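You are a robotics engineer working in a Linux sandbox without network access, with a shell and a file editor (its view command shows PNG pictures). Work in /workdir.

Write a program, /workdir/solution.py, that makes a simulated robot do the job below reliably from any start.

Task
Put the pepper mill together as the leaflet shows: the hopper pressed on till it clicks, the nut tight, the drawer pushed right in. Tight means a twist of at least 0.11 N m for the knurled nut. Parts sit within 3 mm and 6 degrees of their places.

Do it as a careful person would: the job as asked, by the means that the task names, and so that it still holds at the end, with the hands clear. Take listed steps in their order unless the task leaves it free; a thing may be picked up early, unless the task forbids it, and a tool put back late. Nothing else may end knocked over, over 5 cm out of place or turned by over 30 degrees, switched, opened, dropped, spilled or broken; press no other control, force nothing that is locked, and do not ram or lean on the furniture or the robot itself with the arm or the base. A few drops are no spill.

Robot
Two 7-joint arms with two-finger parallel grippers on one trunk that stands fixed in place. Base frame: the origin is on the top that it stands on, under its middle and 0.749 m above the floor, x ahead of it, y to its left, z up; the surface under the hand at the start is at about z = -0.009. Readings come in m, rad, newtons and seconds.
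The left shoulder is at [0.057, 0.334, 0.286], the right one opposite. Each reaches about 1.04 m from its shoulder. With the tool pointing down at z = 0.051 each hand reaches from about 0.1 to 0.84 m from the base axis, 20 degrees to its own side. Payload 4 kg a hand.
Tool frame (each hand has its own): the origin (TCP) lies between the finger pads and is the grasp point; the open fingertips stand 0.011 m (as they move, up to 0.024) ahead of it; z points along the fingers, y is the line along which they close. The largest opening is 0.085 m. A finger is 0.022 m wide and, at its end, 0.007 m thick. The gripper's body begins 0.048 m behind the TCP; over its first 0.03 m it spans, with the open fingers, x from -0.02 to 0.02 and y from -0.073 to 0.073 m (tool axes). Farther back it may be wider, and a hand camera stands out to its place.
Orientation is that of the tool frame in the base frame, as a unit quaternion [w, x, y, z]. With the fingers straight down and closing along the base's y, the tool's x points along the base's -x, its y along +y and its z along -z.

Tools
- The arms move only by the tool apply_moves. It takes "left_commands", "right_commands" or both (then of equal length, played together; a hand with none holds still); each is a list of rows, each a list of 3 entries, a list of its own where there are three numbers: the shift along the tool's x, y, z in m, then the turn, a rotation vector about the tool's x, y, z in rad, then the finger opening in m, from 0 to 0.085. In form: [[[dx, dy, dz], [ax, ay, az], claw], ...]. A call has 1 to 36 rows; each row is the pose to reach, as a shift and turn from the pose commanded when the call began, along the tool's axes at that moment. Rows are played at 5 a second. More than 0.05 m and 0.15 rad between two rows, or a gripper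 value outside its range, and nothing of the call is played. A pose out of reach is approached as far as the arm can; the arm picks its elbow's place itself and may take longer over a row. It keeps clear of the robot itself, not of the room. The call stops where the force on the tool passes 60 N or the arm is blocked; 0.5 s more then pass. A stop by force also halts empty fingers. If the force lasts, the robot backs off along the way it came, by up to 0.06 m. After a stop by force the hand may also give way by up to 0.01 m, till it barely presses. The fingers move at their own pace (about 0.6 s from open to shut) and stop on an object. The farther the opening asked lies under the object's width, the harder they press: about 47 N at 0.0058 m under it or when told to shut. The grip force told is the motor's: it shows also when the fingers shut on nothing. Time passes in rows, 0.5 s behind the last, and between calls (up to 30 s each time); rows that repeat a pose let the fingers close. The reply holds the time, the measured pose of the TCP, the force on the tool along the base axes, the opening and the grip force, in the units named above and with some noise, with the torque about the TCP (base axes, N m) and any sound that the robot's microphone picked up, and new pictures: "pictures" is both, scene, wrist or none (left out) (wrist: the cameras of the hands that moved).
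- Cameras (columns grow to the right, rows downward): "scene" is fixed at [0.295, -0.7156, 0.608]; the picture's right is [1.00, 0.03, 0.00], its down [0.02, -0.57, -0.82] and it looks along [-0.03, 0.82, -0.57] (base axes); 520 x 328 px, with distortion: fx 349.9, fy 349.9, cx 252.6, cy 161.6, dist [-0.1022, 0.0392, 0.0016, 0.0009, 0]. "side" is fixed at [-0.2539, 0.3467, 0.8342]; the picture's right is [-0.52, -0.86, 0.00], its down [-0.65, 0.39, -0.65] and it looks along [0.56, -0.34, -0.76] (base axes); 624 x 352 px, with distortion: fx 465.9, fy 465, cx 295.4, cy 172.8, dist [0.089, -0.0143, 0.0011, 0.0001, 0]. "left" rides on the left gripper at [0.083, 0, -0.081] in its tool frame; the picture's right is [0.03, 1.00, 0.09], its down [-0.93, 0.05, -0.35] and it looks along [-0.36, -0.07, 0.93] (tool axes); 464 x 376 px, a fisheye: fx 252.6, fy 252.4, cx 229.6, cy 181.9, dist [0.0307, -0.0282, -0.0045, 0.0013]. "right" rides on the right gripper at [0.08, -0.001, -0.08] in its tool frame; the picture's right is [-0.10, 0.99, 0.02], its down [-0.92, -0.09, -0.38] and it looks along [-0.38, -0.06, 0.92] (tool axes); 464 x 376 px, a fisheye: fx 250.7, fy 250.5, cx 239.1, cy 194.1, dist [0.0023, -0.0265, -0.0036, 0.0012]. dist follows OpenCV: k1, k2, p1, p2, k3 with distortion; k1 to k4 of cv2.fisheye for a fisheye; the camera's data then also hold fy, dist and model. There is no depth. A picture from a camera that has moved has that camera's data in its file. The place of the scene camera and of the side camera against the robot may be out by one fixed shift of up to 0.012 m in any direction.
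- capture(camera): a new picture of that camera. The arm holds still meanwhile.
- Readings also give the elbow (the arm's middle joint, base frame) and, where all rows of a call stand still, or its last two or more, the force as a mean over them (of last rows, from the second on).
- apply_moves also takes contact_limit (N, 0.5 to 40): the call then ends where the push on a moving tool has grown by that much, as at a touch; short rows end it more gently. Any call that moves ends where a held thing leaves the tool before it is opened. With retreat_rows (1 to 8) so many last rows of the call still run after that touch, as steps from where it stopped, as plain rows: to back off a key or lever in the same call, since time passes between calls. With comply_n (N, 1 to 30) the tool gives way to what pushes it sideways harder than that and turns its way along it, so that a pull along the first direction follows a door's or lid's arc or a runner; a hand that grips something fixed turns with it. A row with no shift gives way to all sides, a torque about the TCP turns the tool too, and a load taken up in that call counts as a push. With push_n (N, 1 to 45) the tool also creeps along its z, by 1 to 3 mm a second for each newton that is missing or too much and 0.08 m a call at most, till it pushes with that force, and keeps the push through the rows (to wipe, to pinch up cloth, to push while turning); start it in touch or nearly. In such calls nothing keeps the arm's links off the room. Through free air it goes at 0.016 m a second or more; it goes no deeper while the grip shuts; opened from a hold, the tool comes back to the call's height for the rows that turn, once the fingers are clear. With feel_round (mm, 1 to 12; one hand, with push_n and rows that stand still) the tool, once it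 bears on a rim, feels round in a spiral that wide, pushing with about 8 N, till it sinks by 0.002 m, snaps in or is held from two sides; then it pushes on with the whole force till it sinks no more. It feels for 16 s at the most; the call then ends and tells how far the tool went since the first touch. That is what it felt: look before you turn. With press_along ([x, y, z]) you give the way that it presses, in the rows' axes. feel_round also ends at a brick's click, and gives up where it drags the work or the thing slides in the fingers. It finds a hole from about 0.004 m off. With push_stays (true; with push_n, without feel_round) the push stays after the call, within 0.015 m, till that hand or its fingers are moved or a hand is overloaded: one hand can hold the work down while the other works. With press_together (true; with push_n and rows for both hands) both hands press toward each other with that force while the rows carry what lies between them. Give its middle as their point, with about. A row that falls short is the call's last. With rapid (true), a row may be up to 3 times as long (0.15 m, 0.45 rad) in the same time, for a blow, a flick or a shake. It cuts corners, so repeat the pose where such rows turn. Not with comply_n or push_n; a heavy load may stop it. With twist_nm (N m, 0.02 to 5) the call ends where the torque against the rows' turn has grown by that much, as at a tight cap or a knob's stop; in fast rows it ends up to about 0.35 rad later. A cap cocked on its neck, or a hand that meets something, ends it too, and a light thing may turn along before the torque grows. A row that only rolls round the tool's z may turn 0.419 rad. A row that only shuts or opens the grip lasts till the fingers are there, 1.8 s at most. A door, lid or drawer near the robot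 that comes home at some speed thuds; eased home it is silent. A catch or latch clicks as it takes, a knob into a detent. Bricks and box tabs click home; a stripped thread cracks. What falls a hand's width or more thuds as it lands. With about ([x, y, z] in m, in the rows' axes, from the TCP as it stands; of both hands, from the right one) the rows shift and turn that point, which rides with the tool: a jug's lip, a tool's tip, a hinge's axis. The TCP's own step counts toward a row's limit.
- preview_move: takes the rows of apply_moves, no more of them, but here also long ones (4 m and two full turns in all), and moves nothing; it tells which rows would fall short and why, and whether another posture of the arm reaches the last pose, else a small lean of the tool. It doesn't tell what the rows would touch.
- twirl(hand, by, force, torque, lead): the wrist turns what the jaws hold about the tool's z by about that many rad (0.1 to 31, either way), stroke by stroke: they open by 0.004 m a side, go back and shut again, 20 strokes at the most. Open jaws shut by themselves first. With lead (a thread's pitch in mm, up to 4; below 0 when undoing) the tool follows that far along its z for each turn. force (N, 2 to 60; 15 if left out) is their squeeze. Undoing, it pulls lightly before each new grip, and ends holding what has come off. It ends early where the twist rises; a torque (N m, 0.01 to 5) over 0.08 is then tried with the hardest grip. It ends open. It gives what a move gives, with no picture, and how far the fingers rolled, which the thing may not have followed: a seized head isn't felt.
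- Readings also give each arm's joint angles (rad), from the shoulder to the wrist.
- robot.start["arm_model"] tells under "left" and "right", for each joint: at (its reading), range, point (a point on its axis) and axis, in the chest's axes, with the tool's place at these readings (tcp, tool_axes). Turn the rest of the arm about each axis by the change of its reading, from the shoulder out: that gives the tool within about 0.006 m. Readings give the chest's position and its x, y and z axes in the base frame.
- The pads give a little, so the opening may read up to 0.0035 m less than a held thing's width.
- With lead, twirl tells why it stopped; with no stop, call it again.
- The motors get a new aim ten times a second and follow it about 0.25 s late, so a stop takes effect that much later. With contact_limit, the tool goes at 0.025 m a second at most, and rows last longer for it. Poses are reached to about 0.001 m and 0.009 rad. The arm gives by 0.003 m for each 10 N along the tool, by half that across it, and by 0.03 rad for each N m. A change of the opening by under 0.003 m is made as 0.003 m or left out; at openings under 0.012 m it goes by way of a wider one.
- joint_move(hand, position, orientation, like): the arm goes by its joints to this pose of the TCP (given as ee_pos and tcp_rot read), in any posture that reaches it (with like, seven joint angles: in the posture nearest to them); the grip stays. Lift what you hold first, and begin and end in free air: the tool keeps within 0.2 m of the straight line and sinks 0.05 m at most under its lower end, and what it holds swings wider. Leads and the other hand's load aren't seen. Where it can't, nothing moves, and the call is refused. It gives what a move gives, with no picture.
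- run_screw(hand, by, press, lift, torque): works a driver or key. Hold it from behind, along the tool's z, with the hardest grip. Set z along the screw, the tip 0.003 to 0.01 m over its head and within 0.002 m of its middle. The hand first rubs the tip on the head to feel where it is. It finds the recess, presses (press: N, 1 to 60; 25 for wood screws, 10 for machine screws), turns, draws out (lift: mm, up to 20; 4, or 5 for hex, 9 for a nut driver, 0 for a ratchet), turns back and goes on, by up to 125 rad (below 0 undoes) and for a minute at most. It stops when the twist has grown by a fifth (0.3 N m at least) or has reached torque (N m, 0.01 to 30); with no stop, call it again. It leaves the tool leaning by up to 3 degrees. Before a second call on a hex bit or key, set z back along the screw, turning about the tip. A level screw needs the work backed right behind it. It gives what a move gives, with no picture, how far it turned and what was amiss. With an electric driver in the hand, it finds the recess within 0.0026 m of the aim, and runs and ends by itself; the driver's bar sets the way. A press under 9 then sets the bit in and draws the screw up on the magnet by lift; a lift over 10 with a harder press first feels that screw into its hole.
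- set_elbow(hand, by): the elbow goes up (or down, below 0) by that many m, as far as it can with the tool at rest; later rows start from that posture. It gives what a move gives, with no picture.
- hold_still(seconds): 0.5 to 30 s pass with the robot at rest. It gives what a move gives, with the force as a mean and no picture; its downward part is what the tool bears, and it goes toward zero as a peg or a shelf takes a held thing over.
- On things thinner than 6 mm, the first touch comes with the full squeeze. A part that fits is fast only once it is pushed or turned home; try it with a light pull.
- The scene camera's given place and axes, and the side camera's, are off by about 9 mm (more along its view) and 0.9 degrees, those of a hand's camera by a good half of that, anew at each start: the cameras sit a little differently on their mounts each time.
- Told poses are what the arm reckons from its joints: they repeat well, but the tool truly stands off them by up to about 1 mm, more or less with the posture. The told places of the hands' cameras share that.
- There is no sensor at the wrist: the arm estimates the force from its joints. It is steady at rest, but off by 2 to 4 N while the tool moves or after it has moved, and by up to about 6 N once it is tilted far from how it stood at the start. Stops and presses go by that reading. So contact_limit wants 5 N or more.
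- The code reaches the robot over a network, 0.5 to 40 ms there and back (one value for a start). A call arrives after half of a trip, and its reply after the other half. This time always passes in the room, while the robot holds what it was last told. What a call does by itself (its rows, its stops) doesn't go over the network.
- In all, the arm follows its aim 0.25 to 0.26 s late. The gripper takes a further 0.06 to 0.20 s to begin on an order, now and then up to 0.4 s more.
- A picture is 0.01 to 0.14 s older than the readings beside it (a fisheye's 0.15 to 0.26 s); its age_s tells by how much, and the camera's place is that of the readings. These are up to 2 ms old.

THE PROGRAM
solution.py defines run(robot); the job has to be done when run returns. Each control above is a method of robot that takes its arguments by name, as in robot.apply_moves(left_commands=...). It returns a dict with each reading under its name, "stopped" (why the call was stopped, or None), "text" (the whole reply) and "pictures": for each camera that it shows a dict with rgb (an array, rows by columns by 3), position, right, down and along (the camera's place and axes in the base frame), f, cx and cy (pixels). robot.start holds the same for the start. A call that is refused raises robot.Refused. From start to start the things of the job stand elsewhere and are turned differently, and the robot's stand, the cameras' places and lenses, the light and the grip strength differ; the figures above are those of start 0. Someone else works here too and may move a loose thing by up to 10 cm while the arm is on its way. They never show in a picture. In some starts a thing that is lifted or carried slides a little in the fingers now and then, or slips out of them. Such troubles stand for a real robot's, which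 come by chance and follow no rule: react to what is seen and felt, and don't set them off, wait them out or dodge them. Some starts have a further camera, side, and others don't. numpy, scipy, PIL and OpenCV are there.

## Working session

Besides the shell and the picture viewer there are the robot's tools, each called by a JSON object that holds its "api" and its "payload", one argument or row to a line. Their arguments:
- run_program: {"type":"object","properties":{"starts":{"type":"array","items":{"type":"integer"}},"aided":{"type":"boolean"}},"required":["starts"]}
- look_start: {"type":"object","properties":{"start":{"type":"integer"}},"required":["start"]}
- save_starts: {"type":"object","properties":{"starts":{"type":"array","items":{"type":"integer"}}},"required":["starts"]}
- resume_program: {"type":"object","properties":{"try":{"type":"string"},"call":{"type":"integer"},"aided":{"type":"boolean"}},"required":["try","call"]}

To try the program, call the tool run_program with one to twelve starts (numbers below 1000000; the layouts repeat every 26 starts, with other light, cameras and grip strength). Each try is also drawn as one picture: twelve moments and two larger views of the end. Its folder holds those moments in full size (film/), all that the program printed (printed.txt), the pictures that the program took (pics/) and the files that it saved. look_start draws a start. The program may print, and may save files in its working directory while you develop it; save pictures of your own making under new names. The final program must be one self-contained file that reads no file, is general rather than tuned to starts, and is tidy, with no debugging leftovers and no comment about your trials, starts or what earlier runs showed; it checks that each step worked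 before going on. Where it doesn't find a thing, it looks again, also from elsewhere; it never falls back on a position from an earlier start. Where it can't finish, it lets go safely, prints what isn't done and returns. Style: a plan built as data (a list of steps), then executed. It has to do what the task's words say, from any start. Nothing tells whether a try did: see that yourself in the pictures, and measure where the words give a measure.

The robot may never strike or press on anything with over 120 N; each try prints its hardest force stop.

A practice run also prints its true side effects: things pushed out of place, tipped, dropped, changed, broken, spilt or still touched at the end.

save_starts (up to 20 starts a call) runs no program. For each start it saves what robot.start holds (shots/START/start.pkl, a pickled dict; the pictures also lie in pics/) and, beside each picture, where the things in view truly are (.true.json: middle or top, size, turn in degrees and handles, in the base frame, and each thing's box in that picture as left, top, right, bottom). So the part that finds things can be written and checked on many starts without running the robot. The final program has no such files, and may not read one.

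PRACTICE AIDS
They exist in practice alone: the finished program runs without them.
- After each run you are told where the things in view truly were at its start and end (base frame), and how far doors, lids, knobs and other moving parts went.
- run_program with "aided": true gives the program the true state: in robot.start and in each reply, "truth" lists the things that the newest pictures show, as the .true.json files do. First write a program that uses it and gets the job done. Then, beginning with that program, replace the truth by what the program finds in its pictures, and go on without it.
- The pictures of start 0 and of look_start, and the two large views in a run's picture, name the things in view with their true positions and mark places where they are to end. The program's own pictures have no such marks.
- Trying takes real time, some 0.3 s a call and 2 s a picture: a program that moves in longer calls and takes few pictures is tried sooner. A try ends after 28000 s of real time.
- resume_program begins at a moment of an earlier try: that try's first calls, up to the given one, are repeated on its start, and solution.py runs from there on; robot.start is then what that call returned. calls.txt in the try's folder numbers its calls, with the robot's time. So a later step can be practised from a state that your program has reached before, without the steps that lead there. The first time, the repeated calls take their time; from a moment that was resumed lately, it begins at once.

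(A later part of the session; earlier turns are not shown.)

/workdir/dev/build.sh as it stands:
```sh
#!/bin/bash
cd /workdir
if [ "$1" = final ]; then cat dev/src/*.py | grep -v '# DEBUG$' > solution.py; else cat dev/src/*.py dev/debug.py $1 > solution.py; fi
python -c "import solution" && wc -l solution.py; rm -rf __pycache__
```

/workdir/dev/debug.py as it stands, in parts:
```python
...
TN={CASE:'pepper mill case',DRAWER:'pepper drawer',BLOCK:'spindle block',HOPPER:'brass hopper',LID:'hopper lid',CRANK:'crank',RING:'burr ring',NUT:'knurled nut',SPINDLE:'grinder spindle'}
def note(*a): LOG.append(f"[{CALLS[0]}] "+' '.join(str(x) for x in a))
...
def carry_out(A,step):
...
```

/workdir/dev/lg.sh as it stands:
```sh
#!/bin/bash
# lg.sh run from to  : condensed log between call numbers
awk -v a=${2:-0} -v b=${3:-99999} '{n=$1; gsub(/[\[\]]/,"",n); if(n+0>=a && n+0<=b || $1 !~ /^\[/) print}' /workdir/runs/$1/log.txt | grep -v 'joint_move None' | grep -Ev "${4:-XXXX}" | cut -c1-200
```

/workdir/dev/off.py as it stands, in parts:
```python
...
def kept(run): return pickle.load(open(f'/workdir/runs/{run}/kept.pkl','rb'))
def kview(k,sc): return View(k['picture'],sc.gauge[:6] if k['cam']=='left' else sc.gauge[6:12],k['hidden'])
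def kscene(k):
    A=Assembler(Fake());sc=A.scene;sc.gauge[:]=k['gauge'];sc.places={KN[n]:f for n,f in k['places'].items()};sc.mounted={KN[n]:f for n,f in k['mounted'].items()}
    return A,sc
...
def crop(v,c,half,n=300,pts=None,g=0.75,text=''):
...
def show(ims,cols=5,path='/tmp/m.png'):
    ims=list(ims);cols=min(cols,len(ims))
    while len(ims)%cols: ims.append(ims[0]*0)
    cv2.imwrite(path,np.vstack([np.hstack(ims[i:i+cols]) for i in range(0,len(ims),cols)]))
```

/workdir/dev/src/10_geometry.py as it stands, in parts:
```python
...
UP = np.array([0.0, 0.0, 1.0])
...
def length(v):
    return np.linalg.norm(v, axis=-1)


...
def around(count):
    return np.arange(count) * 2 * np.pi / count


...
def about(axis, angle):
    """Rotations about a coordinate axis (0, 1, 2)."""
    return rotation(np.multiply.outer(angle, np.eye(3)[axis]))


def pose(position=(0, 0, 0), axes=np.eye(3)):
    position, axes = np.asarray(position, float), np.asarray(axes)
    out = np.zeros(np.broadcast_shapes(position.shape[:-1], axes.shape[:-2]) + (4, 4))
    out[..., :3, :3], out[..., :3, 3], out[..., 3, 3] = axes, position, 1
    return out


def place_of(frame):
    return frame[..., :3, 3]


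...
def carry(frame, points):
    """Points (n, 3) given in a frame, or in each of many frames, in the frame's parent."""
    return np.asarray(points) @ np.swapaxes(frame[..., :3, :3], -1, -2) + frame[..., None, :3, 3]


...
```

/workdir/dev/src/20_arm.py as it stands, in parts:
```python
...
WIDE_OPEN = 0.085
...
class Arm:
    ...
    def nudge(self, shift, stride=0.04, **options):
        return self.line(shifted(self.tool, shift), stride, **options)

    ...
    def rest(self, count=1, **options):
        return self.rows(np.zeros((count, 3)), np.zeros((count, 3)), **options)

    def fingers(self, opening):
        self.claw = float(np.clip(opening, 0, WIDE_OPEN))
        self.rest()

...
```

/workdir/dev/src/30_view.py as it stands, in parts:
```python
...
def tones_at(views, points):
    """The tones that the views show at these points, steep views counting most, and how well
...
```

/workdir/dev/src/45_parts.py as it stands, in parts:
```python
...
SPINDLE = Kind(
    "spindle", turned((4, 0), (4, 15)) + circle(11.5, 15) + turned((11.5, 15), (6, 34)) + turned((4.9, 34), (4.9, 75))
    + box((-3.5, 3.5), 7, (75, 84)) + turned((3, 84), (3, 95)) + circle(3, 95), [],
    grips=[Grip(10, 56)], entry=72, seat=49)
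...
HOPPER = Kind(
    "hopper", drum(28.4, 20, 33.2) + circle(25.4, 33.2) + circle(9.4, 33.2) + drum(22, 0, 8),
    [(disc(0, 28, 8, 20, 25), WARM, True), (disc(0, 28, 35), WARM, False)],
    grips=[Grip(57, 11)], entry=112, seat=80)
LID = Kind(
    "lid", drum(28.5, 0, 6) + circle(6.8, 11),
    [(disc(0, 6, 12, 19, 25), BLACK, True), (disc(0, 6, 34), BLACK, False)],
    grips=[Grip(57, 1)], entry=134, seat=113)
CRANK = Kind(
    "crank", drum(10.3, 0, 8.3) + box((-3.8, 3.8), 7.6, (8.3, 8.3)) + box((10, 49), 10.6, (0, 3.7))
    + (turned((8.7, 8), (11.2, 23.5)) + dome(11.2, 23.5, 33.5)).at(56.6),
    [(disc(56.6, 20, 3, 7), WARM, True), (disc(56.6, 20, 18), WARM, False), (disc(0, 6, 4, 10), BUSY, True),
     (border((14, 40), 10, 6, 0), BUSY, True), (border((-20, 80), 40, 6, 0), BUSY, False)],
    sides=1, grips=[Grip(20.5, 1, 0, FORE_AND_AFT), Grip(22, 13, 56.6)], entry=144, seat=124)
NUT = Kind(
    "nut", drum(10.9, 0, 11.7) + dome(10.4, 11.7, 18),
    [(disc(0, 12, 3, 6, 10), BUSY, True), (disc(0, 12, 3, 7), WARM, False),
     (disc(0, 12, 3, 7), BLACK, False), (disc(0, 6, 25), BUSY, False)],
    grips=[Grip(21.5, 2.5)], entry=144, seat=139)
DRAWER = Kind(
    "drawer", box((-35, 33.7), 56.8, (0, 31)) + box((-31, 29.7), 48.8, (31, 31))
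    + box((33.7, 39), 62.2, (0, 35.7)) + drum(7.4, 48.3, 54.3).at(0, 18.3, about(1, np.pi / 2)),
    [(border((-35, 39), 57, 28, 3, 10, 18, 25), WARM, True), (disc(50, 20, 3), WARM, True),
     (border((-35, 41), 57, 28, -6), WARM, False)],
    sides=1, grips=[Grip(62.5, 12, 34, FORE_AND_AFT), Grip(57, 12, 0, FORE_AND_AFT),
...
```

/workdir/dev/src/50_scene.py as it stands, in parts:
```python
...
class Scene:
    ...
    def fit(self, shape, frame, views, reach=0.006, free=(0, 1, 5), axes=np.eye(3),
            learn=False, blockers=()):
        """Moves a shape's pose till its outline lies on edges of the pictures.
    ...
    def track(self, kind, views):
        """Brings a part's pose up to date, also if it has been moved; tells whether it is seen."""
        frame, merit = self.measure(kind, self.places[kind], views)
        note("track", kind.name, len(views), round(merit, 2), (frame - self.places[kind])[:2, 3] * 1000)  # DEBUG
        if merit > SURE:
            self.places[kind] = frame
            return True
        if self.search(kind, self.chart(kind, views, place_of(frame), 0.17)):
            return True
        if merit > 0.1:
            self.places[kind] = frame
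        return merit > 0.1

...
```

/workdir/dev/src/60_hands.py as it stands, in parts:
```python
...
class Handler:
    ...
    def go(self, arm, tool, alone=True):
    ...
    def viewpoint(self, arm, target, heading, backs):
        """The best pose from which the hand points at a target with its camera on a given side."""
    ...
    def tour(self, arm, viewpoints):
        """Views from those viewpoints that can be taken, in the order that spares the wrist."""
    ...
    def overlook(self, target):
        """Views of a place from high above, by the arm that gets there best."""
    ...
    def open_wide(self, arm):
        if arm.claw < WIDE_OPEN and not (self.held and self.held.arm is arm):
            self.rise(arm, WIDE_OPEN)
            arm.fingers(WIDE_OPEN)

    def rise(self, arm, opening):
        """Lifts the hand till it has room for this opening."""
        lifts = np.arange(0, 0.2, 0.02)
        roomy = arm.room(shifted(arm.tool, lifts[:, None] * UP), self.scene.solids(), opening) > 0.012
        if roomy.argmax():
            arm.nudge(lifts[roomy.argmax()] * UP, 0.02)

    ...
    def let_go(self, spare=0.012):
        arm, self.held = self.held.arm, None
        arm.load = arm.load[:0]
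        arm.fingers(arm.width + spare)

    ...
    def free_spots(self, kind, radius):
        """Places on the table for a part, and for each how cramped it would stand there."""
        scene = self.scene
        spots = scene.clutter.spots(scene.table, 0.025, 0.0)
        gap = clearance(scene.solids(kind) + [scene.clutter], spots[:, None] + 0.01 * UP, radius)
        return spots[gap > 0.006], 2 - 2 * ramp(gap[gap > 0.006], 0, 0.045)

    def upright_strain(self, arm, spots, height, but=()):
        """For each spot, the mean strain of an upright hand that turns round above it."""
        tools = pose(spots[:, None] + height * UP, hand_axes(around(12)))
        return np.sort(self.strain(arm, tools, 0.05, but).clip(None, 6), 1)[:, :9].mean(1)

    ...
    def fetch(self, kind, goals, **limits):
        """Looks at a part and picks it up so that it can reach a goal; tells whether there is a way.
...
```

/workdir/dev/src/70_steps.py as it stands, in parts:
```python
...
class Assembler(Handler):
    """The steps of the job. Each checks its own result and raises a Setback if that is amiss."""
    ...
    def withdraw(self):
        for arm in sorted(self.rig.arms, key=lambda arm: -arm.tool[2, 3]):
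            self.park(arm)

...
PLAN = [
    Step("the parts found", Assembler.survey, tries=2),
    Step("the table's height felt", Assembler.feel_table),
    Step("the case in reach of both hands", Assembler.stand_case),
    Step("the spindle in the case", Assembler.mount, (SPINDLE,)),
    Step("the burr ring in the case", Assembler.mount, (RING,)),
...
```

```bash
cd /workdir && for s in 8 11 13 22 24; do grep -E 'crank' runs/027_start$s/log.txt | cut -c1-100 | tr '\n' ';'; echo; done; dev/lg.sh 027_start24 186 210; cat > /tmp/a.py <<'E'
exec(open('/workdir/dev/off.py').read())
ims=[]
for s,kind,pick in ((22,HOPPER,(29,30,31)),(24,HOPPER,(20,21)),(8,SPINDLE,(32,33)),(11,DRAWER,(20,21)),(22,DRAWER,(20,)),(13,NUT,None),(16,NUT,None),(24,NUT,None),(16,CRANK,None),(13,SPINDLE,None)):
    K=kept(f'027_start{s}');t=K[-1]['truth'][TN[kind]]
    if pick is None: pick=[min((i for i in range(len(K)) if K[i]['truth'].get(TN[kind],{}).get('centre')==t['centre']),key=lambda i:length(np.array(K[i]['picture']['position'])-t['centre']))]
    for i in pick:
        A,sc=kscene(K[i]);ims.append(crop(kview(K[i],sc),t['centre'],max(t['size'])*0.85,250,text=f"{s} {i} {kind.name} {t['tilt']}"))
show(ims)
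E
python /tmp/a.py
```

```text
[58] search crank [0.45, 0.05, 0.03];[117] hold crank ('left', -0.45, 22) 5.8;[125] track crank 2 0.17 [0.13 0.76];[125] search crank [0.2];[125] hold crank ('left', -0.45, 22) 5.8;[128] track crank 1 0.07 [ 0.15 -1.08];[128] search crank [0.07];[128] !! the crank has moved;
[59] search crank [0.45, 0.04, 0.02];[181] hold crank ('left', -0.45, 22) 5.66;[190] track crank 2 0.03 [ 0.9  -0.28];[190] search crank [0.04, 0.01, 0.0];[201] search crank [0.25, 0.04, 0.01];[201] !! the crank was not where it had been seen;
[58] search crank [0.45, 0.05, 0.02];[69] hold crank ('right', -0.45, 22) 6.24;[82] track crank 2 0.19 [0.85 0.16];[82] hold crank ('right', -0.45, 22) 6.24;[85] track crank 1 0.07 [-1.72 -0.2 ];[85] search crank [0.07, 0.01];[85] !! the crank has moved;
[58] search crank [0.43, 0.02, 0.02];[168] hold crank ('right', -0.45, 22) 6.15;[178] track crank 2 0.38 [0.48 0.28];[178] hold crank ('right', -0.45, 22) 6.15;[182] track crank 1 0.03 [0.4  1.09];[182] search crank [0.02];[182] !! the crank has moved;
[59] search crank [0.39, 0.04, 0.04];[120] hold crank ('right', -0.45, 22) 6.15;[132] track crank 2 0.38 [-0.35  0.35];[132] hold crank ('right', -0.45, 22) 6.15;[135] track crank 1 0.11 [0.58 0.1 ];[135] search crank [];[135]   err crank [-0.36 -0.43  0.85] -0.8;[141] grip crank 20.9 21.6 [ 0.71 -0.44 -0.17];
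[192] track spindle block 2 0.37 [0.71 0.01]
[192] hold spindle ('left', -0.45, 10) 4.15
[196] track spindle block 1 0.58 [-0.49 -0.18]
[196]   err spindle block [ 0.28 -1.07  0.74] -0.3
[202] grip spindle 9.7 9.8 [0.13 0.22 0.48]
[204]   > apply_moves stopped in row 4 (left hand): the held thing left the tool; the commanded pose is now the measured one [] 
[204] !! the left hand was stopped on its way up
[207] cpu 30.605460113
```

View /tmp/m.png

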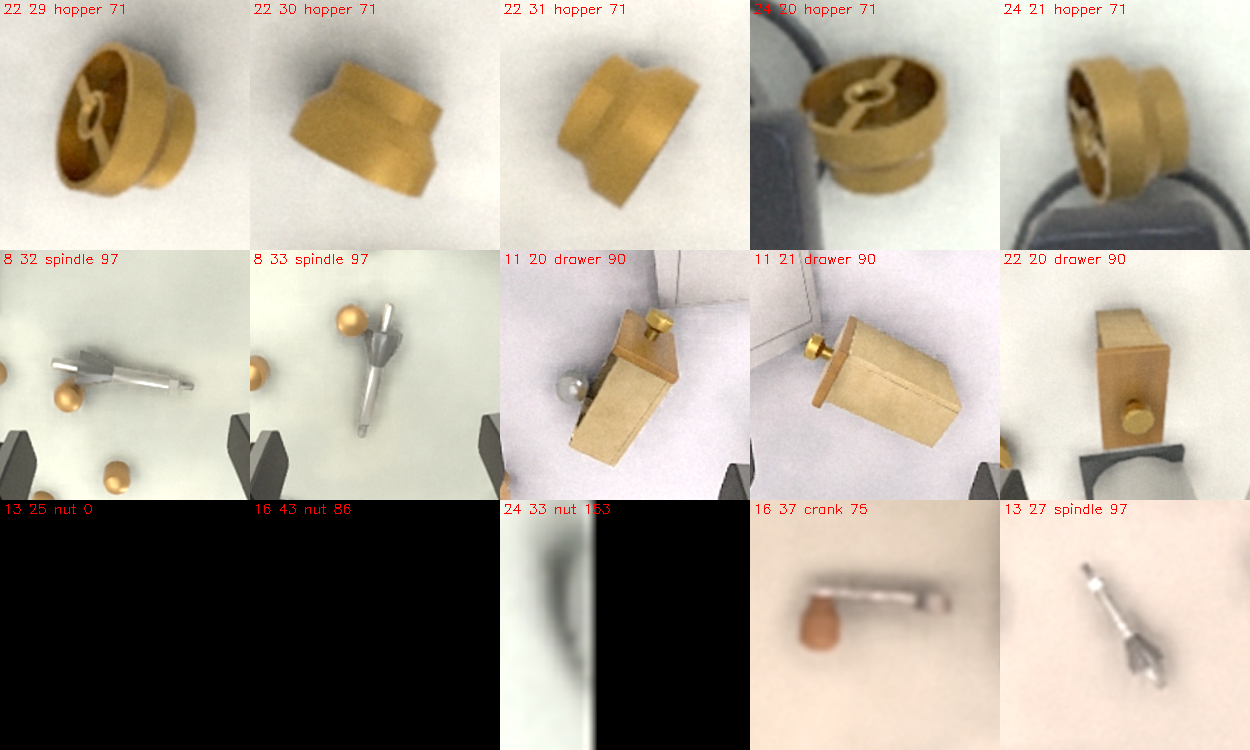

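```bash
cd /workdir && cat > /tmp/a.py <<'E'
exec(open('/workdir/dev/off.py').read())
ims=[];R={}
for run in ['023_start9']+[f'024_start{i}' for i in range(8)]+[f'027_start{i}' for i in (8,11,13,16,22,24)]:
    for i,k in enumerate(kept(run)):
        if k['held'] or k['tool'][2,3]>0.25: continue
        for kind in (CRANK,NUT):
            if kind.name not in k['places']: continue
            f=k['places'][kind.name];t=k['truth'].get(TN[kind]);loc=carry(np.linalg.inv(k['tool']),[place_of(f)])[0]
            if length(loc[:2])>0.065 or t['tilt'] or length(np.array(t['centre'])-place_of(f))>0.04: continue
            A,sc=kscene(k);v=kview(k,sc);g,s=sc.fit(kind.shape,f,[v]);L=[]
            for P,tone,shows in kind.patches:
                P=carry(g,P*sc.size);T,seen=tones_at([v],P);x=(T[:,tone]*seen).sum()/(seen.sum()+1e-9);L.append(x if shows else 1-x)
            R.setdefault(kind.name,[]).append([s]+L)
            if np.prod(L)*s<(0.08 if kind is CRANK else 0.16): ims.append(crop(v,t['centre'],max(t['size'])*0.9,200,text=f"{run[9:]} {i} {s:.2f} {np.prod(L):.2f}"))
for n,r in R.items(): print(n,len(r));print(np.percentile(r,[0,10,50],axis=0))
show(ims[:18],6)
E
python /tmp/a.py
```

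```text
nut 45
[[0.14 0.   0.   0.76 0.79]
 [0.19 0.47 1.   0.9  0.92]
 [0.43 0.65 1.   1.   1.  ]]
crank 44
[[0.36 1.   0.79 0.59 0.21 0.92]
 [0.43 1.   0.96 0.7  0.42 0.94]
 [0.52 1.   1.   0.93 0.81 0.97]]
```

View /tmp/m.png

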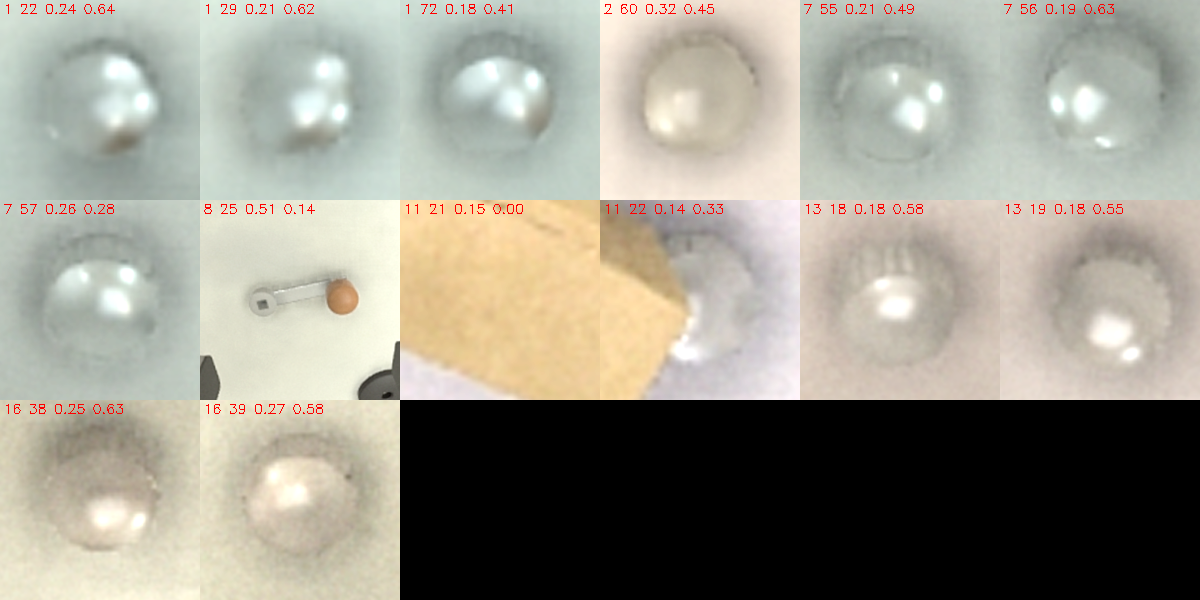

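```bash
cd /workdir && cat > dev/x_lay.py <<'E'
def _run(robot):
    A=Assembler(robot);sc=A.scene;rng=np.random.default_rng(int(abs(robot.start['left_ee_pos'][0])*1e4))
    for step in PLAN[:2]: carry_out(A,step)
    A.worker=A.rig.arms[0]
    for kind in (LID,NUT,HOPPER,CRANK,SPINDLE):
      for attempt in range(3):
        try:
            ang={LID:2.1,SPINDLE:1.57,CRANK:1.5,HOPPER:2.9,NUT:rng.choice([1.7,2.3])}[kind]
            ax=0 if kind is CRANK else 1
            R=about(ax,ang*(rng.choice([-1,1]) if ax==0 else -1));P=kind.shape.points;c=(P.min(0)+P.max(0))/2
            def goals():
                spots,costs=A.free_spots(kind,0.06);costs=costs+8*length(spots-(0.35,0,0));i=np.argsort(costs)[:16:4]
                G=[];C=[]
                for j in i:
                    for h in (0.03,0.05,0.08,0.12,0.17,0.22):
                        for pre in (around(24)[:1] if kind.sides else around(8)):
                            G.append(pose(spots[j]+h*UP,about(2,around(8))@R@about(2,pre))@pose(-c));C+=[h*20-4]*8
                return np.concatenate(G)[:,None],np.array(C)
            if not A.fetch(kind,goals,leans=(0.8,-0.8,0.45,-0.45,0.3,-0.3,0)): note('no way',kind.name);break
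            h=A.held;A.go(h.arm,h.goal@h.tool);A.let_go(0.04);h.arm.rest(5);h.arm.nudge(0.08*UP);h.arm.fingers(WIDE_OPEN)
            p=carry(h.goal,[c])[0];hh=p[2];p[2]=0
            n0=len(KEPT);A.overlook(p);t=TRUTH[TN[kind]];p=np.array(t['centre']);A.overlook(p);n1=len(KEPT)
            if t['tilt']==0: note('upright',kind.name);sc.places[kind]=pose(np.r_[p[:2],sc.table]);continue
            arm=min(A.rig.arms,key=lambda a:A.upright_strain(a,p[None],0.08)[0]);A.open_wide(arm)
            A.tour(arm,[A.viewpoint(arm,np.r_[p[:2],t['foot_top_z'][1]],hd,(0.06,0.1,0.15)) for hd in around(4)])
            note('LAID',kind.name,n0,n1,len(KEPT),round(hh,2),t);break
        except Setback as e:
            note('!!',e)
            if A.held: A.let_go(0.04)
            for a in A.rig.arms: A.rise(a,a.width)
            if kind not in sc.places: break
    A.withdraw()
E
sed -i 's/        if merit > 0.1:/        if merit > faint:/; s/        return merit > 0.1/        return merit > faint/; s/^        frame, merit = self.measure(kind, self.places\[kind\], views)$/&\n        faint = 0.04 if kind in (NUT, CRANK) else 0.1/' dev/src/50_scene.py; dev/build.sh dev/x_lay.py
```

```text
1858 solution.py
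```

{"api": "run_program", "payload": {
  "starts": [10,12,15,18,19,20],
  "aided": true
}}

```text
start 10: the program ran to its end; ended at 520 s after 302 calls; force stops 0; side effects: mill spindle was dropped, not set down; mill lid was dropped, not set down; picture: runs/028_start10/film.png
truly, at the start (base frame, m): pepper mill case middle [0.306, -0.11, 0.029], turned -93.0 degrees; grinder spindle middle [0.521, -0.011, 0.041], turned -106.0 degrees; burr ring middle [0.421, -0.205, 0.0], turned -16.0 degrees; hopper lid middle [0.444, -0.021, -0.004], turned -139.0 degrees; crank middle [0.504, 0.091, 0.007], turned 116.0 degrees; pepper drawer middle [0.234, 0.049, 0.008], turned 37.0 degrees; brass hopper middle [0.174, -0.32, 0.007], turned -170.0 degrees; knurled nut middle [0.233, -0.202, -0.001], turned -137.0 degrees; spindle block middle [0.521, -0.011, 0.0], turned -11.0 degrees; pepper mill leaflet middle [0.462, 0.262, 0.129], turned 9.0 degrees; pillar candle middle [0.707, 0.025, 0.024], turned -36.0 degrees; brass finial middle [0.681, -0.035, 0.0], turned 40.0 degrees; brass finial middle [0.688, -0.08, 0.0], turned -9.0 degrees
truly, at the end (base frame, m): pepper mill case middle [0.306, -0.11, 0.029], turned -93.0 degrees; grinder spindle middle [-0.007, -0.216, -0.001], turned 135.0 degrees; burr ring middle [0.421, -0.205, 0.0], turned -16.0 degrees; hopper lid middle [0.092, 0.265, 0.017], turned -84.0 degrees; crank middle [0.025, -0.118, 0.002], turned 53.0 degrees; pepper drawer middle [0.234, 0.049, 0.008], turned 37.0 degrees; brass hopper middle [0.174, -0.32, 0.007], turned -170.0 degrees; knurled nut middle [-0.162, -0.08, 0.001], turned -39.0 degrees

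start 12: the program ran to its end; ended at 840 s after 462 calls; force stops 0; side effects: mill lid was dropped, not set down; picture: runs/028_start12/film.png
truly, at the start (base frame, m): pepper mill case middle [0.701, -0.328, 0.031], turned -122.0 degrees; grinder spindle middle [0.342, -0.313, 0.043], turned 132.0 degrees; burr ring middle [0.727, -0.484, 0.0], turned 4.0 degrees; hopper lid middle [0.526, -0.188, -0.004], turned 174.0 degrees; crank middle [0.426, -0.237, 0.007], turned -40.0 degrees; pepper drawer middle [0.488, -0.546, 0.009], turned 38.0 degrees; brass hopper middle [0.788, -0.532, 0.007], turned -18.0 degrees; knurled nut middle [0.574, -0.365, -0.001], turned 41.0 degrees; pepper mill leaflet middle [0.279, -0.61, 0.122], turned 118.0 degrees; wide pane middle [0.22, -0.079, 0.057], turned -137.0 degrees; brass finial middle [0.326, -0.12, 0.001], turned 133.0 degrees; wide pane middle [0.189, -0.047, 0.057], turned -137.0 degrees; spindle block middle [0.342, -0.313, 0.001], turned 168.0 degrees; brass finial middle [0.318, -0.189, 0.001], turned 138.0 degrees; brass finial middle [0.258, -0.117, 0.001], turned 138.0 degrees; narrow pane middle [0.158, -0.014, 0.057], turned -137.0 degrees
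truly, at the end (base frame, m):

start 15: the program ran to its end; ended at 640 s after 369 calls; force stops 0; side effects: mill lid was dropped, not set down; picture: runs/028_start15/film.png
truly, at the start (base frame, m): pepper mill case middle [0.312, 0.088, 0.036], turned 0.0 degrees; grinder spindle middle [0.114, -0.045, 0.048], turned -64.0 degrees; burr ring middle [0.325, 0.349, 0.006], turned 162.0 degrees; hopper lid middle [0.249, -0.045, 0.002], turned -153.0 degrees; crank middle [0.198, 0.091, 0.013], turned -95.0 degrees; pepper drawer middle [0.179, 0.235, 0.014], turned 85.0 degrees; brass hopper middle [0.227, 0.456, 0.013], turned 80.0 degrees; knurled nut middle [0.375, 0.161, 0.005], turned 137.0 degrees; pepper mill leaflet middle [0.553, 0.084, 0.122], turned -102.0 degrees; pillar candle middle [0.353, -0.212, 0.027], turned -145.0 degrees
truly, at the end (base frame, m): pepper mill case middle [0.312, 0.088, 0.036], turned 0.0 degrees; grinder spindle middle [0.123, -0.102, 0.005], turned -50.0 degrees; burr ring middle [0.325, 0.349, 0.006], turned 162.0 degrees; hopper lid middle [0.305, -0.028, 0.002], turned -67.0 degrees; crank middle [0.256, 0.154, 0.007], turned -105.0 degrees; pepper drawer middle [0.179, 0.235, 0.014], turned 85.0 degrees; brass hopper middle [0.227, 0.456, 0.013], turned 80.0 degrees; knurled nut middle [0.309, -0.07, 0.007], turned 136.0 degrees

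start 18: the program ran to its end; ended at 921 s after 496 calls; force stops 0; side effects: mill lid was dropped, not set down; picture: runs/028_start18/film.png
truly, at the start (base frame, m): pepper mill case middle [0.078, -0.17, 0.036], turned -64.0 degrees; grinder spindle middle [0.231, -0.259, 0.048], turned 87.0 degrees; burr ring middle [0.272, 0.033, 0.007], turned -53.0 degrees; hopper lid middle [0.268, -0.385, 0.002], turned -12.0 degrees; crank middle [0.336, -0.237, 0.013], turned 101.0 degrees; pepper drawer middle [0.263, -0.146, 0.015], turned -131.0 degrees; brass hopper middle [0.077, 0.135, 0.013], turned 76.0 degrees; knurled nut middle [0.096, 0.028, 0.006], turned -155.0 degrees; pepper mill leaflet middle [0.5, -0.115, 0.128], turned -95.0 degrees; pillar candle middle [0.355, -0.488, 0.031], turned -77.0 degrees; wide pane middle [0.247, -0.589, 0.06], turned -8.0 degrees; wide pane middle [0.241, -0.631, 0.06], turned -8.0 degrees; brass finial middle [0.255, -0.461, 0.007], turned -94.0 degrees; brass finial middle [0.258, -0.527, 0.007], turned -87.0 degrees; narrow pane middle [0.235, -0.673, 0.06], turned -8.0 degrees; brass finial middle [0.21, -0.521, 0.007], turned -84.0 degrees
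truly, at the end (base frame, m):

start 19: the program ran to its end; ended at 1049 s after 570 calls; force stops 1, the hardest at 70 N; side effects: mill lid was dropped, not set down; picture: runs/028_start19/film.png
truly, at the start (base frame, m): pepper mill case middle [0.32, -0.22, 0.032], turned 89.0 degrees; grinder spindle middle [0.078, -0.132, 0.044], turned 70.0 degrees; burr ring middle [0.23, 0.007, 0.002], turned -21.0 degrees; hopper lid middle [0.178, -0.149, -0.002], turned -127.0 degrees; crank middle [0.219, -0.076, 0.009], turned -27.0 degrees; pepper drawer middle [0.14, 0.036, 0.01], turned 179.0 degrees; brass hopper middle [0.248, 0.166, 0.009], turned -57.0 degrees; knurled nut middle [0.265, 0.295, 0.001], turned -13.0 degrees; pepper mill leaflet middle [0.546, -0.086, 0.12], turned -76.0 degrees; pillar candle middle [0.318, -0.385, 0.025], turned -64.0 degrees; wide pane middle [0.24, -0.469, 0.05], turned 29.0 degrees; wide pane middle [0.26, -0.502, 0.05], turned 29.0 degrees; brass finial middle [0.255, -0.375, 0.002], turned -121.0 degrees; narrow pane middle [0.279, -0.536, 0.05], turned 29.0 degrees; narrow pane middle [0.298, -0.57, 0.05], turned 29.0 degrees; brass finial middle [0.232, -0.413, 0.002], turned -107.0 degrees
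truly, at the end (base frame, m): pepper mill case middle [0.32, -0.22, 0.032], turned 88.0 degrees; grinder spindle middle [0.175, 0.079, 0.001], turned 165.0 degrees; burr ring middle [0.216, 0.003, 0.002], turned -5.0 degrees; hopper lid middle [0.268, 0.052, -0.002], turned -16.0 degrees; crank middle [0.404, 0.112, 0.0], turned -98.0 degrees; pepper drawer middle [0.137, 0.035, 0.01], turned -179.0 degrees; brass hopper middle [0.248, 0.166, 0.009], turned -57.0 degrees; knurled nut middle [0.304, -0.157, 0.003], turned 76.0 degrees

start 20: the program ran to its end; ended at 610 s after 344 calls; force stops 0; side effects: none; picture: runs/028_start20/film.png
truly, at the start (base frame, m): pepper mill case middle [0.33, 0.072, 0.036], turned 38.0 degrees; grinder spindle middle [0.161, 0.075, 0.048], turned -35.0 degrees; burr ring middle [0.351, 0.399, 0.007], turned -26.0 degrees; hopper lid middle [0.132, 0.181, 0.003], turned 104.0 degrees; crank middle [0.389, 0.196, 0.014], turned 109.0 degrees; pepper drawer middle [0.299, 0.208, 0.015], turned 83.0 degrees; brass hopper middle [0.181, 0.358, 0.014], turned -27.0 degrees; knurled nut middle [0.354, 0.274, 0.006], turned -125.0 degrees; pepper mill leaflet middle [0.595, 0.177, 0.14], turned -108.0 degrees; spindle block middle [0.161, 0.075, 0.007], turned -117.0 degrees; pillar candle middle [0.334, -0.228, 0.032], turned -100.0 degrees; brass finial middle [0.241, -0.18, 0.009], turned -71.0 degrees; brass finial middle [0.203, -0.157, 0.009], turned -80.0 degrees; brass finial middle [0.274, -0.216, 0.009], turned -51.0 degrees
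truly, at the end (base frame, m): pepper mill case middle [0.248, 0.025, 0.036], turned 40.0 degrees; grinder spindle middle [0.132, -0.152, 0.006], turned 30.0 degrees; burr ring middle [0.351, 0.399, 0.007], turned -26.0 degrees; hopper lid middle [0.209, -0.202, 0.025], turned -103.0 degrees; crank middle [0.365, -0.048, 0.009], turned -134.0 degrees; pepper drawer middle [0.299, 0.208, 0.015], turned 83.0 degrees; brass hopper middle [0.181, 0.358, 0.014], turned -27.0 degrees; knurled nut middle [0.344, -0.11, 0.006], turned 150.0 degrees
```

```bash
cd /workdir; for s in 10 12 15 18 19 20; do echo S$s; grep -E 'LAID|!!|no way|Error|upright' runs/028_start$s/log.txt | sed "s/{'name.*'yaw'/yaw/; s/'foot_top_z'//" | cut -c1-110 | tr '\n' ';'; echo; done
```

```text
S10
[104] !! the left hand was stopped: stopped in row 3 (left hand): the arm was blocked (upper arm on something ;[131] !! the left hand did not get to its place;[132] no way hopper;[182] upright crank;[191] !! the crank has been moved;[255] LAID crank 33 37 41 0.11 yaw: 53.0, 'tilt': 75, : [-0.014, 0.019]};[299] !! the right hand was stopped: stopped in row 3 (right hand): the arm was blocked (forearm on something ;
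S12
[149] LAID lid 20 24 28 0.11 yaw: -117.0, 'tilt': 120, : [0.08, 0.142]};[200] upright nut;[217] !! the nut was not where it had been seen;[236] !! the fingers did not close on the nut as they should;[237] no way hopper;[291] upright crank;[313] !! the crank was not where it had been seen;[366] upright crank;[415] upright spindle;[435] !! the fingers did not close on the spindle as they should;[457] !! the fingers did not close on the spindle as they should;
S15
[137] LAID lid 18 22 26 0.12 yaw: -81.0, 'tilt': 172, : [-0.006, 0.013]};[185] upright nut;[208] !! the nut was not where it had been seen;[271] LAID nut 40 44 48 0.12 yaw: 136.0, 'tilt': 86, : [-0.007, 0.021]};[271] no way hopper;[301] !! the right hand was stopped on its way up;[365] LAID spindle 54 58 62 0.17 yaw: -50.0, 'tilt': 97, : [-0.014, 0.025]};
S18
[130] LAID lid 18 22 26 0.12 yaw: -16.0, 'tilt': 120, : [0.082, 0.153]};[172] upright nut;[193] !! the left hand was stopped: stopped in row 5 (left hand): the arm was blocked (forearm on something ou;[209] !! the left hand was stopped: stopped in row 9 (left hand): the arm was blocked (forearm on something ou;[209] no way hopper;[258] upright crank;[316] !! joint_move was refused: it found no way there; nothing moved;[397] !! the left hand was stopped: stopped in row 12 (left hand): the arm was blocked (forearm on something o;[446] upright spindle;[468] !! the fingers did not close on the spindle as they should;[492] !! the fingers did not close on the spindle as they should;
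S19
[116] upright lid;[175] LAID lid 25 29 33 0.16 yaw: -17.0, 'tilt': 171, : [-0.011, 0.011]};[221] upright nut;[257] !! the left hand was stopped: stopped in row 13 (left hand): the arm was blocked (hand on something outs;[293] !! the left hand was stopped: stopped in row 13 (left hand): the force on the tool passed its limit at 7;[293] no way hopper;[340] upright crank;[413] !! joint_move was refused: it found no way there; nothing moved;[506] !! the left hand was stopped: stopped in row 9 (left hand): the arm was blocked (upper arm on something ;[567] LAID spindle 93 97 101 0.11 yaw: 165.0, 'tilt': 97, : [-0.018, 0.02]};
S20
[146] LAID lid 18 22 26 0.12 yaw: -103.0, 'tilt': 90, : [-0.011, 0.061]};[208] LAID nut 29 33 37 0.17 yaw: 149.0, 'tilt': 180, : [-0.002, 0.014]};[208] no way hopper;[279] LAID crank 40 44 48 0.12 yaw: -134.0, 'tilt': 75, : [-0.007, 0.026]};[339] LAID spindle 51 55 59 0.17 yaw: 30.0, 'tilt': 97, : [-0.011, 0.023]};
```

```bash
cd /workdir && cat > /tmp/a.py <<'E'
exec(open('/workdir/dev/off.py').read())
ims=[]
for s,kind,pick in ((15,LID,(16,22,23)),(19,LID,(29,30)),(20,LID,(22,)),(15,NUT,(44,45,46,47)),(20,NUT,(33,34)),(20,CRANK,(44,45,46)),(10,CRANK,(37,)),(15,SPINDLE,(58,)),(19,SPINDLE,(97,))):
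    K=kept(f'028_start{s}')
    for i in pick:
        t=K[i]['truth'][TN[kind]]
        A,sc=kscene(K[i]);ims.append(crop(kview(K[i],sc),t['centre'],max(t['size'])*(0.9 if kind is NUT else 0.65),220,text=f"{s} {i} {kind.name} {t['tilt']}"))
show(ims,6)
E
python /tmp/a.py; for s in 10 18 19; do grep -E ' > ' runs/028_start$s/log.txt | grep -v 'joint_move None' | cut -c1-150; done | head -30; dev/lg.sh 028_start15 290 305
```

```text
[104]   > apply_moves stopped in row 3 (left hand): the arm was blocked (upper arm on something outside); the commanded pose is now the measured one [
[105]   > apply_moves None [] thud
[131]   > apply_moves stopped in row 3 (left hand): the arm was blocked (forearm on something outside); the commanded pose is now the measured one [] 
[132]   > apply_moves None [] thud
[164]   > apply_moves None [] thud
[279]   > apply_moves None [] thud
[299]   > apply_moves stopped in row 3 (right hand): the arm was blocked (forearm on something outside); the commanded pose is now the measured one []
[100]   > apply_moves None [] thud
[193]   > apply_moves stopped in row 5 (left hand): the arm was blocked (forearm on something outside); the commanded pose is now the measured one [] 
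[209]   > apply_moves stopped in row 9 (left hand): the arm was blocked (forearm on something outside); the commanded pose is now the measured one [] 
[238]   > apply_moves None [] thud
[315]   > apply_moves None ['right hand out of reach, approached as far as the arm can'] 
[397]   > apply_moves stopped in row 12 (left hand): the arm was blocked (forearm on something outside); the commanded pose is now the measured one []
[425]   > apply_moves None [] thud, thud
[99]   > apply_moves None [] thud
[141]   > apply_moves None ['left hand out of reach, approached as far as the arm can'] 
[144]   > apply_moves None [] thud
[202]   > apply_moves None [] thud
[257]   > apply_moves stopped in row 13 (left hand): the arm was blocked (hand on something outside); the commanded pose is now the measured one [] 
[293]   > apply_moves stopped in row 13 (left hand): the force on the tool passed its limit at 70 N (the readings are from after the stop); the comman
[412]   > apply_moves None ['left hand out of reach, approached as far as the arm can'] 
[414]   > apply_moves None ['left hand out of reach, approached as far as the arm can'] 
[506]   > apply_moves stopped in row 9 (left hand): the arm was blocked (upper arm on something outside); the commanded pose is now the measured one [
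[294] table felt 0.1371501777485823
[299] grip crank 19.7 20.0 [0.08 0.15 0.13]
[301]   > apply_moves stopped in row 4 (right hand): the held thing left the tool; the commanded pose is now the measured one [] 
[301] !! the right hand was stopped on its way up
[302] hold spindle ('left', 0, 10) -0.19
```

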